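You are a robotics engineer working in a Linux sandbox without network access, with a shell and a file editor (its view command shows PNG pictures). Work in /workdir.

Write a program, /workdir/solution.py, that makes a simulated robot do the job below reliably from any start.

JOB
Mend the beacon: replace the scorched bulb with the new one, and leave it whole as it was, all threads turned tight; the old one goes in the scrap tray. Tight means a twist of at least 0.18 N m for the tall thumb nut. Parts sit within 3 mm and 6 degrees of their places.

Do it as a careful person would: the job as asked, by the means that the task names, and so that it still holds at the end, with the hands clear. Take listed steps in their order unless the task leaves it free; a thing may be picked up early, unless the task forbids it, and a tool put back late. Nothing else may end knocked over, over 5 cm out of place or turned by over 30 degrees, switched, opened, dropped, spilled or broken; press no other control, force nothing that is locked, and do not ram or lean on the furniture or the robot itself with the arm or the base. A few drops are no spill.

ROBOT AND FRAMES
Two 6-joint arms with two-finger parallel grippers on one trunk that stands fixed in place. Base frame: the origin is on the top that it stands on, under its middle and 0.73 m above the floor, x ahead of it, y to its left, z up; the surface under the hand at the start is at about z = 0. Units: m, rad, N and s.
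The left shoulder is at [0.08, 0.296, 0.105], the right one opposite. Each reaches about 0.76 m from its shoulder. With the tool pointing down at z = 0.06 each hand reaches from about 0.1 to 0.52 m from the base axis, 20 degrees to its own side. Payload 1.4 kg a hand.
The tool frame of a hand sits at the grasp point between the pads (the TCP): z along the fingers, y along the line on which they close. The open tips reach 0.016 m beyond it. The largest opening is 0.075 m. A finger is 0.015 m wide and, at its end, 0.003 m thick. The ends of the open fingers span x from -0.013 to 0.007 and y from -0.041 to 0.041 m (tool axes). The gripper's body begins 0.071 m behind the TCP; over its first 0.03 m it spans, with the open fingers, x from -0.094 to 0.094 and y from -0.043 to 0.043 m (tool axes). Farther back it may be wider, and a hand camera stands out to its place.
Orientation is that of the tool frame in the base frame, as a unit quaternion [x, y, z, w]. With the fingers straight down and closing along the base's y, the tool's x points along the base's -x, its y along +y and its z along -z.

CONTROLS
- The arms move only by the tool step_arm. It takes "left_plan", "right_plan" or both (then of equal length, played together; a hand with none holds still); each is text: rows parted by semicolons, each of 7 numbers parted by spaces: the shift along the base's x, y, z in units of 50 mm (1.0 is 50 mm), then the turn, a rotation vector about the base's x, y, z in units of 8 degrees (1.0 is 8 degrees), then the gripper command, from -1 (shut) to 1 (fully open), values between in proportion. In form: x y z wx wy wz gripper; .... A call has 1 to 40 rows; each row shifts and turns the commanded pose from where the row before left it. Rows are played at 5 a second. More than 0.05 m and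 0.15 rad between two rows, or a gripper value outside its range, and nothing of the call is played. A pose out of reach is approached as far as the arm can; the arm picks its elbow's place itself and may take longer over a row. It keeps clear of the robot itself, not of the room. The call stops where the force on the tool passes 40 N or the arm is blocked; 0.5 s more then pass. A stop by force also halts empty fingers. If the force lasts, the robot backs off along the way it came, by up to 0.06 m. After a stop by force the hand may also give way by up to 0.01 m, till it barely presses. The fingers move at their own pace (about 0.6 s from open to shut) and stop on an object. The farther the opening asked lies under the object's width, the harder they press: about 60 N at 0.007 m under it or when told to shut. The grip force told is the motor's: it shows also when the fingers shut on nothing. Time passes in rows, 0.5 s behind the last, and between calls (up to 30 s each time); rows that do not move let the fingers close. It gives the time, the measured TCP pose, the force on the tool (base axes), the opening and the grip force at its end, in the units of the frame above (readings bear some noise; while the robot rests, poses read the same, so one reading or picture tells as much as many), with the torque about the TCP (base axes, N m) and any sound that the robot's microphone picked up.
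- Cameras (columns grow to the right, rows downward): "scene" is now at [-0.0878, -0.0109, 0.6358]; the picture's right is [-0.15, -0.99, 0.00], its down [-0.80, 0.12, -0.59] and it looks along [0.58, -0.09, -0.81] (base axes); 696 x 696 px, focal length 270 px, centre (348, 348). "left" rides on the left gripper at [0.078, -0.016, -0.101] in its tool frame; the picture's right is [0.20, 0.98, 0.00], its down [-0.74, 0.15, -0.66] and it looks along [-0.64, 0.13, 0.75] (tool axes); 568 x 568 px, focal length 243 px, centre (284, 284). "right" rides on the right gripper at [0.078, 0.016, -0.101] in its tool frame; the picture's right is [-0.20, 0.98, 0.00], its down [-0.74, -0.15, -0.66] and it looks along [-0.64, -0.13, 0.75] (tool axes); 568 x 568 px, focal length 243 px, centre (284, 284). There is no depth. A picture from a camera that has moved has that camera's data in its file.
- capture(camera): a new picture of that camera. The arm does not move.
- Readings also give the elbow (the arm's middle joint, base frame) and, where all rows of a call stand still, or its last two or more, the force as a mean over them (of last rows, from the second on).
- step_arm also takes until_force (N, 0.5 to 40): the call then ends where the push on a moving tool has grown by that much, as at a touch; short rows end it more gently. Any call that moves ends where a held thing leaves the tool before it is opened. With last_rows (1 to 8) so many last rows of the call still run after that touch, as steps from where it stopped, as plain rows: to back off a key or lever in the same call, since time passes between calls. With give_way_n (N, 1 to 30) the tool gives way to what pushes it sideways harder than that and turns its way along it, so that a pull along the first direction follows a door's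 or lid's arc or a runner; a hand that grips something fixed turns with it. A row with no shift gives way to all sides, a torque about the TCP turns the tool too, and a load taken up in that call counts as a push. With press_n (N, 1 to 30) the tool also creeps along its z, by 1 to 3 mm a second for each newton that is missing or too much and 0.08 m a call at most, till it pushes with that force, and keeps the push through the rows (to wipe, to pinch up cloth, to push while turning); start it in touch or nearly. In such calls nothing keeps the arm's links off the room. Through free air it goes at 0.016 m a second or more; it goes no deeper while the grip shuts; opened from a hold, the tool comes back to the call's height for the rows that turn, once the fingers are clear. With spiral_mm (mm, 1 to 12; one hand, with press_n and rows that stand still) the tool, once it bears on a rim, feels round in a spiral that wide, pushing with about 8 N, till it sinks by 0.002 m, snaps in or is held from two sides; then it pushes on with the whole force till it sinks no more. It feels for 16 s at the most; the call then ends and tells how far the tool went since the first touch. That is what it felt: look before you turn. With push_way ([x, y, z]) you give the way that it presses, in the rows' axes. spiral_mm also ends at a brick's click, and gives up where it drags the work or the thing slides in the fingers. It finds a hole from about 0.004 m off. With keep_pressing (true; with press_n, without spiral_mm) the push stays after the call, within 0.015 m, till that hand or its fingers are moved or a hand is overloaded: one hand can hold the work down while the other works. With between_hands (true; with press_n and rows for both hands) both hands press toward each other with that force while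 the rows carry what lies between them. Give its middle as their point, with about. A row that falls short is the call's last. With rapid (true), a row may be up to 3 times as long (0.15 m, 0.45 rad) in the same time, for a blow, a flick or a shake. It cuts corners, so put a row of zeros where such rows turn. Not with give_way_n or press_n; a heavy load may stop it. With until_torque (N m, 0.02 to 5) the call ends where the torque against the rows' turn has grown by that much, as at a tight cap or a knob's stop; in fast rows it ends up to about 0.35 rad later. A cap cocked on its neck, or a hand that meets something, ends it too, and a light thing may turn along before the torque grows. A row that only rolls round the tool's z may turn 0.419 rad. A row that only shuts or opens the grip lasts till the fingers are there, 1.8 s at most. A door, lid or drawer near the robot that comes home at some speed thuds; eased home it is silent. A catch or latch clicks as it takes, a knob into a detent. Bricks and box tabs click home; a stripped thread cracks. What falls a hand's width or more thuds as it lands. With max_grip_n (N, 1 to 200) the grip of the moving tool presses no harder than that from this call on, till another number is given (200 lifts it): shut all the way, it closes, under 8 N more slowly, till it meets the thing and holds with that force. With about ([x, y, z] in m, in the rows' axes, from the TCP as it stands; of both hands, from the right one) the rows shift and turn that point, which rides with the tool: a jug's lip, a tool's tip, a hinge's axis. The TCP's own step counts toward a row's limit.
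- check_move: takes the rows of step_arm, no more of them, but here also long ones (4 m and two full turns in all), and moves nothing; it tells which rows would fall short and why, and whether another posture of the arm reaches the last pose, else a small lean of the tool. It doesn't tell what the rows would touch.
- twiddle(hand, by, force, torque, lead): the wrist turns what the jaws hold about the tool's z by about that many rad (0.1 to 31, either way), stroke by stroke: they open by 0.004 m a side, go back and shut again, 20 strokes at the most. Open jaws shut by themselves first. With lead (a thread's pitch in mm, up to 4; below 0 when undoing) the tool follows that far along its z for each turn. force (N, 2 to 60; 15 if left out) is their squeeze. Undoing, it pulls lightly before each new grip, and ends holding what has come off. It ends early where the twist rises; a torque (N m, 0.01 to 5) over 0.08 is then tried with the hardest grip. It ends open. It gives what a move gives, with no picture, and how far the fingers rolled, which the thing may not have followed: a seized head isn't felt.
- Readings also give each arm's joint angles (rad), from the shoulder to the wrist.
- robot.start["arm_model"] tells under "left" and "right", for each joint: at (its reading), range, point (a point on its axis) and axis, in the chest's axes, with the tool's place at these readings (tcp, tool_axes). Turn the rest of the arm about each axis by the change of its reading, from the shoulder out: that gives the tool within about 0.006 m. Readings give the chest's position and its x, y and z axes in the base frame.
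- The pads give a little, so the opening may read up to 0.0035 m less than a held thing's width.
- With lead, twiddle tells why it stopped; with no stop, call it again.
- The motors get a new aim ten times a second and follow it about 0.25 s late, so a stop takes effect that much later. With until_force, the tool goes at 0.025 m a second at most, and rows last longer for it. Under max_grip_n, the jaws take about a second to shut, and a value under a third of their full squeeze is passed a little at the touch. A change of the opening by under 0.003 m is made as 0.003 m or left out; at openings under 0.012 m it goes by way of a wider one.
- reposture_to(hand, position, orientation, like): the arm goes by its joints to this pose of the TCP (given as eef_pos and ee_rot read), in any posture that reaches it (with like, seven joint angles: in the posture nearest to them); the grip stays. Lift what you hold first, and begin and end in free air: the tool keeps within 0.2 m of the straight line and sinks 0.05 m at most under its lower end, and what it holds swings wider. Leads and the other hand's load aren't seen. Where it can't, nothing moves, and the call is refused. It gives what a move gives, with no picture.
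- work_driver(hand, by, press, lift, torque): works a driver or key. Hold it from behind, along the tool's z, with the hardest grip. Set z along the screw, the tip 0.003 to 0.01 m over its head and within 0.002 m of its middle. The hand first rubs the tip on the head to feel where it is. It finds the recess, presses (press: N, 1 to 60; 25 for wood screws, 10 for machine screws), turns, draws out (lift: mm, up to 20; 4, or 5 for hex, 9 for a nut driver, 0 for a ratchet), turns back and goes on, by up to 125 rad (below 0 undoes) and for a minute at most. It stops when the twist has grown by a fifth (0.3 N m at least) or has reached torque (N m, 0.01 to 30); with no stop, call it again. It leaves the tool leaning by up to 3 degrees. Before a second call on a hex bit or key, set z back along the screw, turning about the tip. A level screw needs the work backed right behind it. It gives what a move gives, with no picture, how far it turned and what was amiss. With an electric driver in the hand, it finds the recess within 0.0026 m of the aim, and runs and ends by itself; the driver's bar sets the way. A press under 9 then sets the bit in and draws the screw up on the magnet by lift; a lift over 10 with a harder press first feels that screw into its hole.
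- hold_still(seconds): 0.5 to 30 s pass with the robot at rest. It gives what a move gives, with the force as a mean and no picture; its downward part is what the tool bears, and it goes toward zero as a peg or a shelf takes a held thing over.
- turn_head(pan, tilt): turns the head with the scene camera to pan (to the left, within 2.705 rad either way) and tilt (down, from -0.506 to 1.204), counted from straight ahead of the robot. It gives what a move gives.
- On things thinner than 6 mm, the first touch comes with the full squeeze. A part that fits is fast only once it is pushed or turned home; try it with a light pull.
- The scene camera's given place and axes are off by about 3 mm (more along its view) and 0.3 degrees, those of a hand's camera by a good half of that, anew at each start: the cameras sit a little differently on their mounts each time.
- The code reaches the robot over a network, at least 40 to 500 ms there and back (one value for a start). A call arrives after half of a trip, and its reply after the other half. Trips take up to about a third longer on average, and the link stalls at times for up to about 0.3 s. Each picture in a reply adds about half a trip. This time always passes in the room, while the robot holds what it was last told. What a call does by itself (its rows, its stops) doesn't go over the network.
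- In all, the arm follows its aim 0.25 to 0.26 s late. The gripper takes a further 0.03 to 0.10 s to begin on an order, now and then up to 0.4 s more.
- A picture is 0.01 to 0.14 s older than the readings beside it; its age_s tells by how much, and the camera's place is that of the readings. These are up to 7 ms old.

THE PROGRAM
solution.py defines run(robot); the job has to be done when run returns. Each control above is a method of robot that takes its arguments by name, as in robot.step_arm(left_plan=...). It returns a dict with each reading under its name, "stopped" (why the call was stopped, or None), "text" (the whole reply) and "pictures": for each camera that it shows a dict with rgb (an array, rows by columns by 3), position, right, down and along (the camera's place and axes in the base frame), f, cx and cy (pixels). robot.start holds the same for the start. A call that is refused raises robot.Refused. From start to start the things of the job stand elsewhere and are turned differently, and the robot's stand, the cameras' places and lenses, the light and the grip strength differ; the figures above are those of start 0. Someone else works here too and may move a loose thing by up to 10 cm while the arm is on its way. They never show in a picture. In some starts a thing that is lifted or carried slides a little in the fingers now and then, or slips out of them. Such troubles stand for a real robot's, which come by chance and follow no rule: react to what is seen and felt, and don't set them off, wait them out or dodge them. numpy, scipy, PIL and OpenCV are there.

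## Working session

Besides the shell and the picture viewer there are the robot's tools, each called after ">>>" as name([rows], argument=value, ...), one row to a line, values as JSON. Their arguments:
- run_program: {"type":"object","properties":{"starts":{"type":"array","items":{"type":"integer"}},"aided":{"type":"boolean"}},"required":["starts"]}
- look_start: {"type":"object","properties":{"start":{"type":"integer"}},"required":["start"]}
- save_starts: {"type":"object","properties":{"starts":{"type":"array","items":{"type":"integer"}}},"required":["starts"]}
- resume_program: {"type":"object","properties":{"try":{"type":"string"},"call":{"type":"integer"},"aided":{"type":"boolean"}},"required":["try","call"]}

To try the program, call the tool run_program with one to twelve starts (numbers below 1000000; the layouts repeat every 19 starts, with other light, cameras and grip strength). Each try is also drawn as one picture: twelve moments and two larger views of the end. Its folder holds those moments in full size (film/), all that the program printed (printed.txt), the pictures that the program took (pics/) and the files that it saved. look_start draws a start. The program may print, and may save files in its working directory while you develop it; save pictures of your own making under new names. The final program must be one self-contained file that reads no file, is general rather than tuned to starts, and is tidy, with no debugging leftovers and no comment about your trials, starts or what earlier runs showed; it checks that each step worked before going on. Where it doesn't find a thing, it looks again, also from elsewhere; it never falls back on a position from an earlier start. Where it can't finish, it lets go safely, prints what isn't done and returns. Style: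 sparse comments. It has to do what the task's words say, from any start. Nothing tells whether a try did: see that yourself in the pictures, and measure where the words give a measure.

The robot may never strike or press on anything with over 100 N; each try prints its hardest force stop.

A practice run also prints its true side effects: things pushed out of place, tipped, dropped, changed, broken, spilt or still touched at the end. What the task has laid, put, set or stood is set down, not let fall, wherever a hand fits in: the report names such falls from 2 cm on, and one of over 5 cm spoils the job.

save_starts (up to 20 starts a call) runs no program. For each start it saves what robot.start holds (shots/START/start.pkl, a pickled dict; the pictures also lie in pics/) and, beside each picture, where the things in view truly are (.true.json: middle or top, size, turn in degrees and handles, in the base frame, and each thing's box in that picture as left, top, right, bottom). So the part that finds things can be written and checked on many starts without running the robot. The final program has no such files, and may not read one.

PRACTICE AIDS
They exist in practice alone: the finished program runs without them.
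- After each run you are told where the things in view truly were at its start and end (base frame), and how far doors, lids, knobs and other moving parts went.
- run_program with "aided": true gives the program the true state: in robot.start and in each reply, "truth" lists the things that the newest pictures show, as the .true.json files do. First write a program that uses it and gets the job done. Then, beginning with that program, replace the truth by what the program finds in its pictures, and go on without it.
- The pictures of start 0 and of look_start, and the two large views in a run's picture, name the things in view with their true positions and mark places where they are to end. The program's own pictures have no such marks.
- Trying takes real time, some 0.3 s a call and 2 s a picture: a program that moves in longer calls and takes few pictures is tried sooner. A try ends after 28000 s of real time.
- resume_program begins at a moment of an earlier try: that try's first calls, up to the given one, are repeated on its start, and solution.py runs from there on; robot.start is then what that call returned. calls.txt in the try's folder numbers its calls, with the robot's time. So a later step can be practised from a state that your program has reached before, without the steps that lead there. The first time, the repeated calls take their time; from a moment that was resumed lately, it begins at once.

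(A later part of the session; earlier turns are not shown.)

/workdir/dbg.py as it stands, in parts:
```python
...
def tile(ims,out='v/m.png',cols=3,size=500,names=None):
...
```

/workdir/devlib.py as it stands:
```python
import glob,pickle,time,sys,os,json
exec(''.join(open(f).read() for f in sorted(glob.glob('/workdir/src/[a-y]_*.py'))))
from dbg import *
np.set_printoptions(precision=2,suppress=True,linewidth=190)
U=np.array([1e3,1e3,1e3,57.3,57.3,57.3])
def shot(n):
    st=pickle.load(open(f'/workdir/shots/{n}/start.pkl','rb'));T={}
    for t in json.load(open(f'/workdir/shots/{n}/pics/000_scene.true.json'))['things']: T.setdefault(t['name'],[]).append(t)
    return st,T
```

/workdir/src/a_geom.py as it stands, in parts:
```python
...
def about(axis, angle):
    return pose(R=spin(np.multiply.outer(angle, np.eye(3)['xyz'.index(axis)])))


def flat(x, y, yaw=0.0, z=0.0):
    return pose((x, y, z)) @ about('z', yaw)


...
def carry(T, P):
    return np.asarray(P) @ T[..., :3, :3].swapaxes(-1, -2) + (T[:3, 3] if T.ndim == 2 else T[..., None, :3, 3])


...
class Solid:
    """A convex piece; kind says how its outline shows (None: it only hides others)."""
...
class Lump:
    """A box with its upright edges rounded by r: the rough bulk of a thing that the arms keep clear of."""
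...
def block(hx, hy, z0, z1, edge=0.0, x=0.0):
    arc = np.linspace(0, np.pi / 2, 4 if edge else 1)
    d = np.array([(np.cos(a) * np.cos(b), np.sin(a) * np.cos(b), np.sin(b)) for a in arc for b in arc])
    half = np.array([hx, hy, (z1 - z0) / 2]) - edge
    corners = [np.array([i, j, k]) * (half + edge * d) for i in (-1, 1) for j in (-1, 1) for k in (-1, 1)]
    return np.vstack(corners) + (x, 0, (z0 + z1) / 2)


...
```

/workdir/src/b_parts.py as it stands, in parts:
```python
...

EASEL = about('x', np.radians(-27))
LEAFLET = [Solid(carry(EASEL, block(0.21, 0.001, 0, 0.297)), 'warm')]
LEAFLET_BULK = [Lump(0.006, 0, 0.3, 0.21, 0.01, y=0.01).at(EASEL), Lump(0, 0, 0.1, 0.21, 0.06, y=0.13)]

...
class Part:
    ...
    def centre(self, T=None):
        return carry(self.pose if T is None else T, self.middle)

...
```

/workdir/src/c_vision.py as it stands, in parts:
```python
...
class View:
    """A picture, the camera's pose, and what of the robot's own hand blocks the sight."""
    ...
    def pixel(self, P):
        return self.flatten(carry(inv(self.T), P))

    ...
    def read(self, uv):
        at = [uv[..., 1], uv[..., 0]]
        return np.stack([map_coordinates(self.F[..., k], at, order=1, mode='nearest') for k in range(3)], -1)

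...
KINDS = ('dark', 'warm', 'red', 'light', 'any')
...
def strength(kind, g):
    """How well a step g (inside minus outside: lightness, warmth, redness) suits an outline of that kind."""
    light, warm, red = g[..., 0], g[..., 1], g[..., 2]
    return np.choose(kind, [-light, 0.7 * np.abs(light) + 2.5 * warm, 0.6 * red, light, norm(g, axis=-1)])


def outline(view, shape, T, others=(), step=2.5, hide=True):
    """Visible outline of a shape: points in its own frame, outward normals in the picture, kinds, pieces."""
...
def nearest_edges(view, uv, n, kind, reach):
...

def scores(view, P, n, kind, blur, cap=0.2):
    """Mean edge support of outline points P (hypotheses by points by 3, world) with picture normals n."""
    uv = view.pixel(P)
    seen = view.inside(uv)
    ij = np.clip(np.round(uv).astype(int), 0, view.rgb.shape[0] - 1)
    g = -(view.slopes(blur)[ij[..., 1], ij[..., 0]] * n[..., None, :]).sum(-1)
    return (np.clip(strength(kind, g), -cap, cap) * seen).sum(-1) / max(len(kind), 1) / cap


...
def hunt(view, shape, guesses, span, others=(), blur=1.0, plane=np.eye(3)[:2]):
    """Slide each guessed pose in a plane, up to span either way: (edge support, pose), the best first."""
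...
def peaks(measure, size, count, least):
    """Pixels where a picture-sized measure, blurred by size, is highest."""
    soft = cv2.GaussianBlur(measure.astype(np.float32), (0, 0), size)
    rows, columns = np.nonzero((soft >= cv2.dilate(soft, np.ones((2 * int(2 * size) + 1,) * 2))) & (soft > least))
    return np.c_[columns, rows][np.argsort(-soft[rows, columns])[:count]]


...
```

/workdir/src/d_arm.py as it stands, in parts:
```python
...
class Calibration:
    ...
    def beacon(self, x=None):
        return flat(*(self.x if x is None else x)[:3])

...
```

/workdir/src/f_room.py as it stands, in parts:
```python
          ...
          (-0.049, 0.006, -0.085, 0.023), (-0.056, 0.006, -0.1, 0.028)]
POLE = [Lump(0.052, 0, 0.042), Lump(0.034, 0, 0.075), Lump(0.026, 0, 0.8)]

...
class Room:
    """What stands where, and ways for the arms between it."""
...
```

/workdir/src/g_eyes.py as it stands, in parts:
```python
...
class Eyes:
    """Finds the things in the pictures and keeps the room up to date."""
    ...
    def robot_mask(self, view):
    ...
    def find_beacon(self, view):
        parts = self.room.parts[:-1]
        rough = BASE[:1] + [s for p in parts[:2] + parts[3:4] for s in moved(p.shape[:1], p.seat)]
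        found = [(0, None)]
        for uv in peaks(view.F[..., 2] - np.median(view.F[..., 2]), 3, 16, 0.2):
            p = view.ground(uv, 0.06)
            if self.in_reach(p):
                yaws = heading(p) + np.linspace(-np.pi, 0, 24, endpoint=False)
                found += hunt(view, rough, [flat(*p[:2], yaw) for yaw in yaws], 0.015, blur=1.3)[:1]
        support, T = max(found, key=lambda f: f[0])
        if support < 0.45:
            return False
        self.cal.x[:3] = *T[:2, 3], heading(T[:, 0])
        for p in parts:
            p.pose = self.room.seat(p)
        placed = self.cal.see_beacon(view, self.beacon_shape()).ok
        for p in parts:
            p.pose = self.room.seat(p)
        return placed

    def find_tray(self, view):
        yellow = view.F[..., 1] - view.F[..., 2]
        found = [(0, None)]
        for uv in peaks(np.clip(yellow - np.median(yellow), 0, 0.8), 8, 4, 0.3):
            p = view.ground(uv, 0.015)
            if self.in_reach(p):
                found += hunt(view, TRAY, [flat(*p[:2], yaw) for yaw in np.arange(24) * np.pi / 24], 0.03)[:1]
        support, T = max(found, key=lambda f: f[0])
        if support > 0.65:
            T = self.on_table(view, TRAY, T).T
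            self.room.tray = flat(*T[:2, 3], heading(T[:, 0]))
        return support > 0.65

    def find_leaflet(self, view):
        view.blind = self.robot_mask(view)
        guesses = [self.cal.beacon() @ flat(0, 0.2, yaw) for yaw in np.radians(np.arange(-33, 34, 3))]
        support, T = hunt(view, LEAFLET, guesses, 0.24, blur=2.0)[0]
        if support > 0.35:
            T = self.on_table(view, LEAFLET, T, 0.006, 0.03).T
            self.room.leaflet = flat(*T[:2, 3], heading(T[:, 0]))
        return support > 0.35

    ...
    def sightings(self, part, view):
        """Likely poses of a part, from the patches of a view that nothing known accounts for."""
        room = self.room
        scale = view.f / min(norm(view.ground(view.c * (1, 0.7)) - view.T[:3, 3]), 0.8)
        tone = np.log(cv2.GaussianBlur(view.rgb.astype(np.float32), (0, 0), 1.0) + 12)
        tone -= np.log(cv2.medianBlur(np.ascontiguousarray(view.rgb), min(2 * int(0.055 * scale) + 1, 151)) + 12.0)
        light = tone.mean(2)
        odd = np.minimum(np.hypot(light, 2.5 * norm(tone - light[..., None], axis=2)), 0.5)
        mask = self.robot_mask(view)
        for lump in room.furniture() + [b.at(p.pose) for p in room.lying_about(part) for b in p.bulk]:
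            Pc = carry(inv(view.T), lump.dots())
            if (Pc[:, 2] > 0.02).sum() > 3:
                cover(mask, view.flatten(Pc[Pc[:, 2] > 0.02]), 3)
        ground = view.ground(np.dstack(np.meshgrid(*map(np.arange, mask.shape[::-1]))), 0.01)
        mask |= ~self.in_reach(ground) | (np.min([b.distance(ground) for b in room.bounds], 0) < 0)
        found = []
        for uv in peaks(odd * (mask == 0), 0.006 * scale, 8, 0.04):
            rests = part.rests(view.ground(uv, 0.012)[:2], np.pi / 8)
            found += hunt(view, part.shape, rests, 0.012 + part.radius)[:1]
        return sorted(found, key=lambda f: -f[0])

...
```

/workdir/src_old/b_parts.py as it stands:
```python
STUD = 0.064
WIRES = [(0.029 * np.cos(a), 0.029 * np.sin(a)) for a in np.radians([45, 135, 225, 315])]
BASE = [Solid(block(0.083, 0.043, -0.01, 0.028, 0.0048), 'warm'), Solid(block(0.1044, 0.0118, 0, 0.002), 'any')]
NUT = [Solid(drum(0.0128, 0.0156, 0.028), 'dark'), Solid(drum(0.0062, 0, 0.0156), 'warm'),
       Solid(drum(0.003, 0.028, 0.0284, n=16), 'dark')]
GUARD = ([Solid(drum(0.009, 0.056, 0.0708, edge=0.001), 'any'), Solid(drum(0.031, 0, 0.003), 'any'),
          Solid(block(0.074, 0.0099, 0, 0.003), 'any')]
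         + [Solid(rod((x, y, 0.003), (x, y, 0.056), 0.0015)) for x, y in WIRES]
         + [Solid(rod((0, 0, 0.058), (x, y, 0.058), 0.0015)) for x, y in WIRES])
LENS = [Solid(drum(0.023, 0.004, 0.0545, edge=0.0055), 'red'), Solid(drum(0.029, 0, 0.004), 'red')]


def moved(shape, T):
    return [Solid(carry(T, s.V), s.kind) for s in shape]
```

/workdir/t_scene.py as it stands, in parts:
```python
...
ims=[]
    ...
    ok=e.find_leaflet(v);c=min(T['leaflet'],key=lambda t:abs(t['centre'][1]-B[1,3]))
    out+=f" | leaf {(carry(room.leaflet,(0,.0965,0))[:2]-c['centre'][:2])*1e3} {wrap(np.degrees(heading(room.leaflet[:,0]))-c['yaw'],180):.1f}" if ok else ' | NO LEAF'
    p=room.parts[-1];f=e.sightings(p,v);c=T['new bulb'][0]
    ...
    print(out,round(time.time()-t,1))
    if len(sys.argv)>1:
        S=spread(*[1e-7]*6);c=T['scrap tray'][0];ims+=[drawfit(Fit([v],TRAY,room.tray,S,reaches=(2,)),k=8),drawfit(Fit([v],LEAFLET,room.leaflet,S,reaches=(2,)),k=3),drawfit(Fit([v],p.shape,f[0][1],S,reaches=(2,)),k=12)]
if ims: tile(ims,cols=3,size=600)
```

View /workdir/v/m.png

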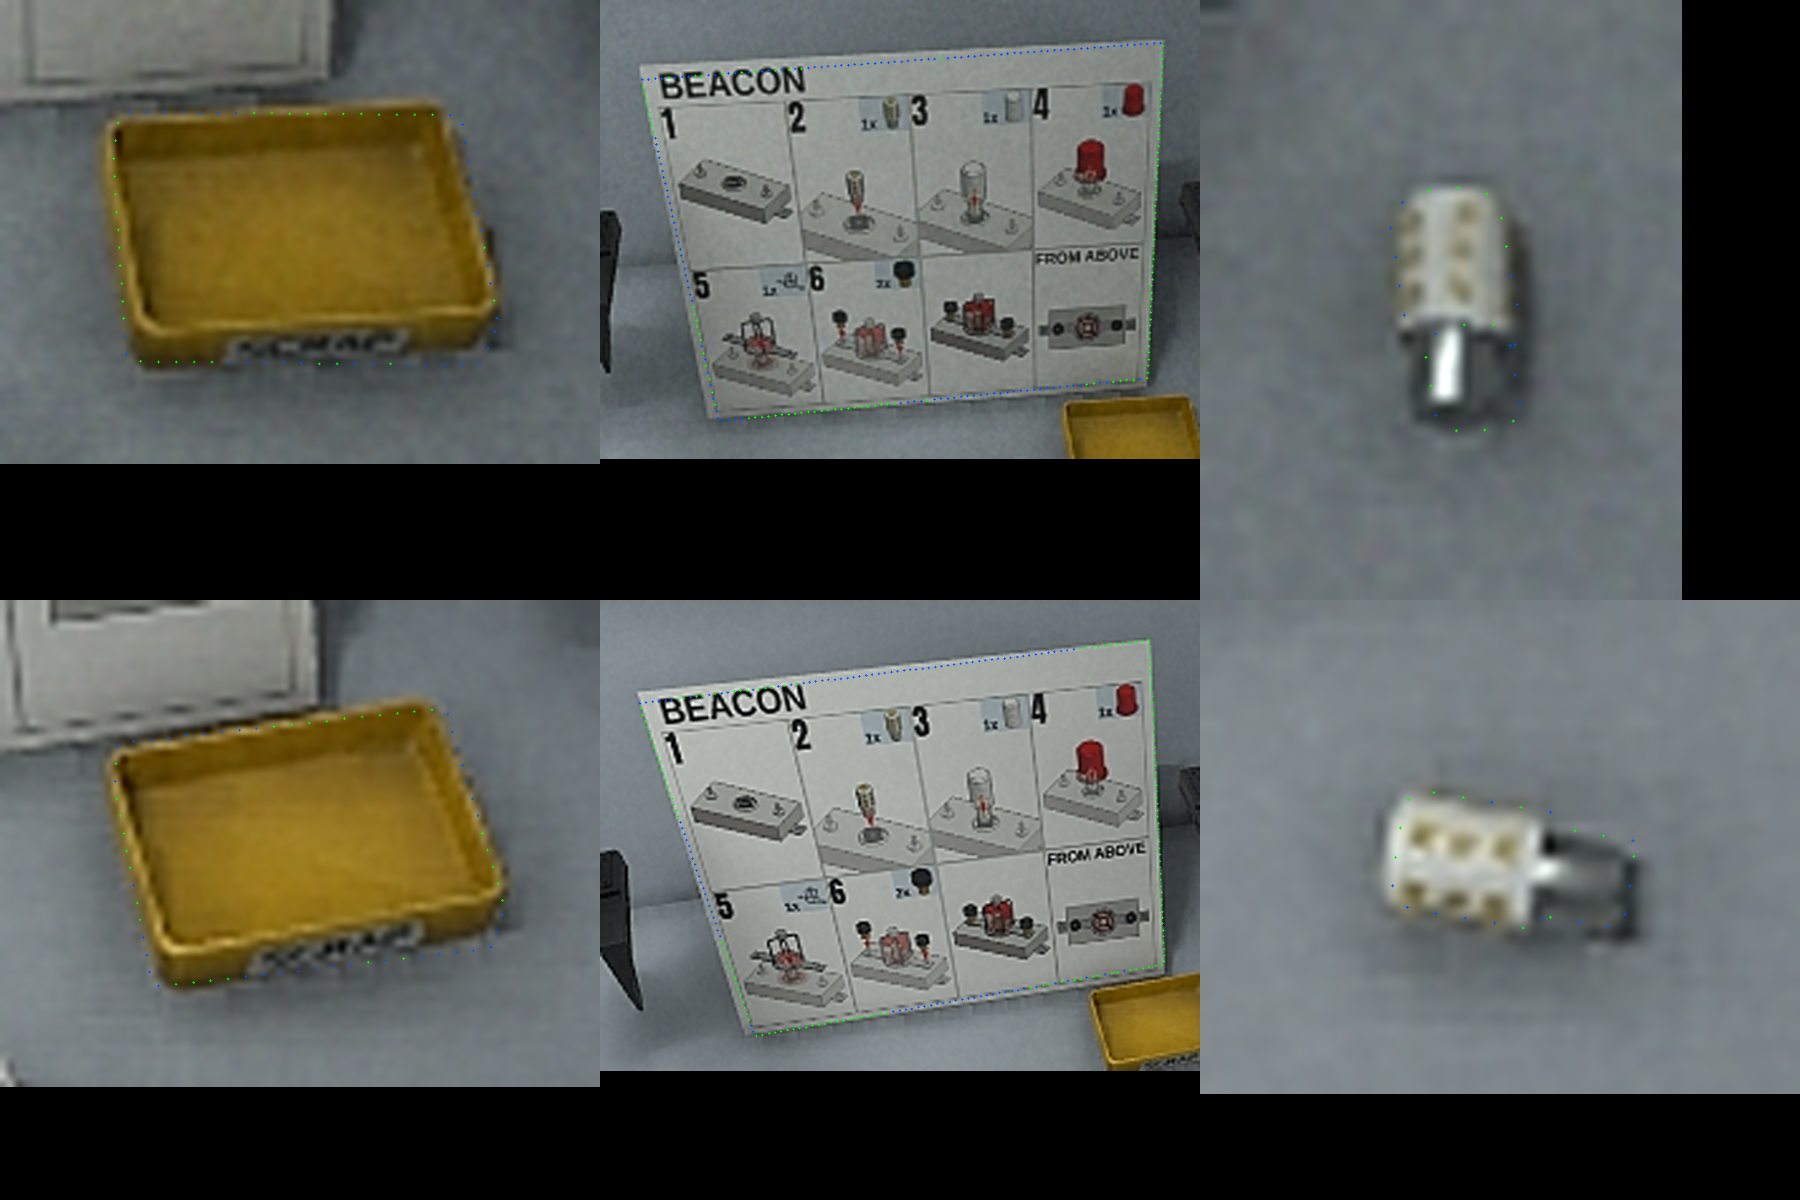

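```bash
cd /workdir && python - <<'E'
s=open('src/c_vision.py').read()
s=s.replace("return (np.clip(strength(kind, g), -cap, cap) * seen).sum(-1) / max(len(kind), 1) / cap","s = strength(kind, g)\n    return (s / (np.abs(s) + cap) * seen).sum(-1) / max(len(kind), 1)").replace("blur, cap=0.2):","blur, cap=0.1):")
open('src/c_vision.py','w').write(s)
s=open('src/g_eyes.py').read()
a=s.index("        tone = np.log(cv2.GaussianBlur(view.rgb");b=s.index("        mask = self.robot_mask(view)\n        for lump")
s=s[:a]+'''        table = cv2.medianBlur(np.ascontiguousarray(view.rgb), min(2 * int(0.055 * scale) + 1, 151)) + 12.0
        odd = np.log((cv2.GaussianBlur(view.rgb.astype(np.float32), (0, 0), 1.0) + 12) / table)
        odd = np.dstack([odd.mean(2), odd[..., 0] - odd[..., 2], odd[..., 0] - odd[..., 1]])
        odd = np.clip(strength(KINDS.index(part.shape[0].kind), odd), 0, 0.4)
'''+s[b:]
s=s.replace("""0.006 * scale, 8, 0.04):""","""0.006 * scale, 6, 0.03):""")
s=s.replace("""            found += hunt(view, part.shape, rests, 0.012 + part.radius)[:1]
""","""            found += hunt(view, part.shape, rests, 0.006 + 0.6 * part.radius)[:1]
""")
s=s.replace("support < 0.45","support < 0.3").replace("support > 0.65","support > 0.55").replace("support > 0.35","support > 0.25")
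open('src/g_eyes.py','w').write(s)
E
cat > t0.py <<'E'
from devlib import *
from scipy.optimize import minimize
class R:
    def __init__(s,st): s.start=st
D=[]
for n in (2,5,8,10,12,15,4):
    st,T=shot(n);rig=Rig(R(st));room=Room(rig);e=Eyes(room);room.parts[-1].place='lost'
    v=View(st['pictures']['scene'],'scene');e.find_beacon(v);B=rig.cal.beacon()
    c=T['red lens'][0];v.T=flat(*c['centre'][:2],np.radians(c['yaw']))@inv(B)@v.T
    c=T['scrap tray'][0];l=min(T['leaflet'],key=lambda t:abs(t['centre'][1]-B[1,3]))
    D.append((v,flat(*c['centre'][:2],np.radians(c['yaw'])),flat(*l['centre'][:2],np.radians(l['yaw']))))
def cost(sh,k,blur):
    c=0
    for d in D:
        P,n,kind,_=outline(d[0],sh,d[k],step=1.5);dd,w=nearest_edges(d[0],d[0].pixel(carry(d[k],P)),n,kind,blur);c+=(w*np.exp(-(dd/blur*2)**2)).mean()
    return -c/len(D)
def opt(mk,p0,k,step):
    for blur in (5,2.5):
        r=minimize(lambda p:cost(mk(*p/1e3),k,blur),np.array(p0,float),method='Nelder-Mead',options=dict(initial_simplex=np.array(p0)+np.vstack([np.zeros(len(p0)),np.eye(len(p0))*step]),xatol=.1,fatol=1e-3));p0=r.x;print(r.x,r.fun)
opt(lambda hx,hy,h,t:[Solid(np.vstack([block(hx,hy,h-.004,h,.002),block(hx-t,hy-t,0,.004,.002)]),'warm')],[62,47,27,2],1,1.5)
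opt(lambda hx,y0,y1,h:[Solid([(x,y+d,z) for x in(-hx,hx) for y,z in((y0,0),(y1,h)) for d in(0,.002)],'warm')],[212,-96,39,270],2,4)
E
python t0.py
```

```text
[60.09 45.33 21.54 13.41] -0.8649037031364897
[57.58 43.76 24.64 15.35] -0.7401659485218943
[212.59 -90.95  58.52 263.66] -0.9234435818379393
[212.43 -90.85  57.85 263.84] -0.8460027241643314
```

```bash
cd /workdir && sed -i "s/EASEL = about('x', np.radians(-27))/EASEL = about('x', np.radians(-29.5))/; s/block(0.21, 0.001, 0, 0.297)/block(0.2124, 0.001, 0, 0.303)/; s/Lump(0.006, 0, 0.3, 0.21, 0.01, y=0.01).at(EASEL), Lump(0, 0, 0.1, 0.21, 0.06, y=0.13)/Lump(0.005, 0, 0.305, 0.212, 0.01, y=0.01).at(EASEL), Lump(0, 0, 0.12, 0.212, 0.06, y=0.135)/" src/b_parts.py && sed -i 's/(0,.0965,0)/(0,.091,0)/' t_scene.py && python t_scene.py
```

```text
0 B True [-3.18  3.05] -0.2 | tray [ 0.39 -2.47] -0.1 | leaf [-4.41  2.21] 0.3 | bulb [0.63 0.45 0.28] [-1.02  6.06  0.  ] 9 90 4.8
1 B True [1.95 2.57] -0.3 | tray [3.64 0.34] -2.1 | leaf [1.5  2.19] 0.0 | bulb [0.44 0.43 0.34] [ 126.23 -146.72    0.  ] -18 90 7.0
2 B True [2.53 2.43] -0.2 | tray [6.46 2.73] -0.4 | leaf [1.54 1.38] 0.1 | bulb [0.69 0.46 0.37] [2.22 0.26 0.  ] 11 90 7.1
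3 B True [-1.78  0.07] 0.2 | tray [3.57 2.03] 0.5 | leaf [-0.61 -1.6 ] 1.1 | bulb [0.65 0.45 0.41] [-9.76  0.28 10.2 ] -176 0 5.9
4 B True [3.63 3.65] 0.3 | tray [6.39 9.16] 0.2 | leaf [3.98 3.06] 0.6 | bulb [0.52 0.5  0.43] [ 8.28 15.29  0.  ] 175 90 6.8
5 B True [-0.49 -4.66] -0.1 | tray [-1.98 -3.99] 0.1 | leaf [ 0.21 -5.6 ] 0.4 | bulb [0.46 0.46 0.29] [ 356.76 -212.09    0.  ] 34 90 6.9
6 B True [-0.79  8.1 ] -0.1 | tray [3.58 4.19] -0.2 | leaf [-0.32  8.06] 0.2 | bulb [0.48 0.46 0.33] [-98.99 243.48   0.  ] -78 90 4.4
7 B True [ 1.42 -3.41] -0.3 | tray [ 4.28 -5.75] -0.3 | leaf [ 1.48 -4.82] -0.4 | bulb [0.41 0.4  0.38] [  54.86 -329.41    0.  ] 155 90 7.7
8 B True [ 1.3  -4.22] 0.3 | tray [ 7.34 -2.43] 0.4 | leaf [ 1.53 -3.81] 0.4 | bulb [0.59 0.47 0.4 ] [ 2.37 -2.23  0.  ] 4 90 5.3
9 B True [-2.44  0.15] 0.2 | tray [ 2.77 -1.22] 0.2 | leaf [-4.06  1.87] 0.4 | bulb [0.61 0.48 0.4 ] [-6.78 -5.57 10.2 ] 110 0 6.8
10 B True [-2.82  2.18] 0.1 | tray [1.37 4.31] 0.0 | leaf [-2.16  2.25] -0.2 | bulb [0.44 0.37 0.25] [  1.9  377.28  10.2 ] -115 180 4.9
11 B True [5.57 2.68] 0.1 | tray [5.51 0.92] -4.7 | leaf [7.99 3.25] 0.0 | bulb [0.48 0.45 0.43] [ 439.66 -249.34    0.  ] -24 90 5.4
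12 B True [-0.94 -4.49] -0.0 | tray [ 3.1  -3.97] -0.3 | leaf [-1.14 -4.88] 0.1 | bulb [0.62 0.44 0.4 ] [-0.57 -6.88  0.  ] 2 90 7.1
13 B True [-0.65  0.01] 0.1 | tray [ 3.49 -1.53] -0.2 | leaf [-0.4  0.7] -0.2 | bulb [0.58 0.45 0.31] [3.35 0.33 0.  ] 5 90 6.9
14 B True [3.65 0.57] -0.2 | tray [7.86 1.71] -0.1 | leaf [ 3.11 -0.04] -0.2 | bulb [0.54 0.46 0.37] [5.18 2.6  0.  ] 10 90 7.3
15 B True [-0.32 -1.05] 0.1 | tray [ 4.31 -2.98] 0.0 | leaf [ 2.17 -0.88] 0.3 | bulb [0.61 0.5  0.49] [0.12 0.51 0.  ] 0 90 7.1
16 B True [-4.21 -0.06] -0.4 | tray [-1.77 -1.94] -0.2 | leaf [-3.65 -1.46] -0.4 | bulb [0.69 0.44 0.37] [-15.11   1.38  10.2 ] -175 0 7.8
17 B True [-5.45 -0.77] -0.1 | tray [-1.69 -2.65] -0.3 | leaf [-5.45 -1.5 ] 0.5 | bulb [0.53 0.42 0.32] [-6.95  3.95  0.  ] -40 90 7.1
18 B True [-3.8   2.85] 0.2 | tray [1.43 2.13] 0.0 | leaf [-5.17  4.09] -0.3 | bulb [0.72 0.39 0.38] [-2.59  3.4  10.2 ] -33 180 4.5
```

```bash
cd /workdir && python - <<'E'
s=open('src/f_room.py').read()
s=s.replace("Lump(0.026, 0, 0.8)]","Lump(0.026, 0, 0.6).at(about('y', -0.2))]")
open('src/f_room.py','w').write(s)
s=open('src/g_eyes.py').read()
s=s.replace("        found = []\n        for uv in peaks(odd","        self.dbg = odd, mask\n        found = []\n        for uv in peaks(odd")
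open('src/g_eyes.py','w').write(s)
s=open('t_scene.py').read()
a=s.index("    if len(sys.argv)>1:")
s=s[:a]+"""    if len(sys.argv)>1:
        odd,mask=e.dbg;im=v.rgb.copy();im[mask>0]//=2;im[...,1]=np.where(mask>0,im[...,1],np.minimum(255,im[...,1]+odd*300))
        for s_,T_ in f: cv2.putText(im,'%.2f'%s_,tuple(v.pixel(p.centre(T_)).astype(int).tolist()),0,.35,(255,0,0))
        ims.append(im[130:560,130:560])
if ims: tile(ims,cols=3,size=600)
"""
open('t_scene.py','w').write(s)
E
python t_scene.py 1 4 5 6 7 11 | cut -d'|' -f1,4
```

```text
1 B True [1.95 2.57] -0.3 | bulb [0.64 0.44 0.43] [4.91 3.84 0.  ] 4 90 6.9
4 B True [3.63 3.65] 0.3 | bulb [0.63 0.5  0.43] [4.33 3.89 0.  ] -4 90 7.1
5 B True [-0.49 -4.66] -0.1 | bulb [0.67 0.46 0.46] [ 2.61 -3.2  10.2 ] -11 180 6.2
6 B True [-0.79  8.1 ] -0.1 | bulb [0.48 0.46 0.33] [-98.99 243.48   0.  ] -78 90 3.7
7 B True [ 1.42 -3.41] -0.3 | bulb [0.67 0.41 0.4 ] [ 4.3  -0.93  0.  ] -3 90 6.3
11 B True [5.57 2.68] 0.1 | bulb [0.6  0.48 0.45] [ 7.61  4.87 10.2 ] -46 180 5.5
```

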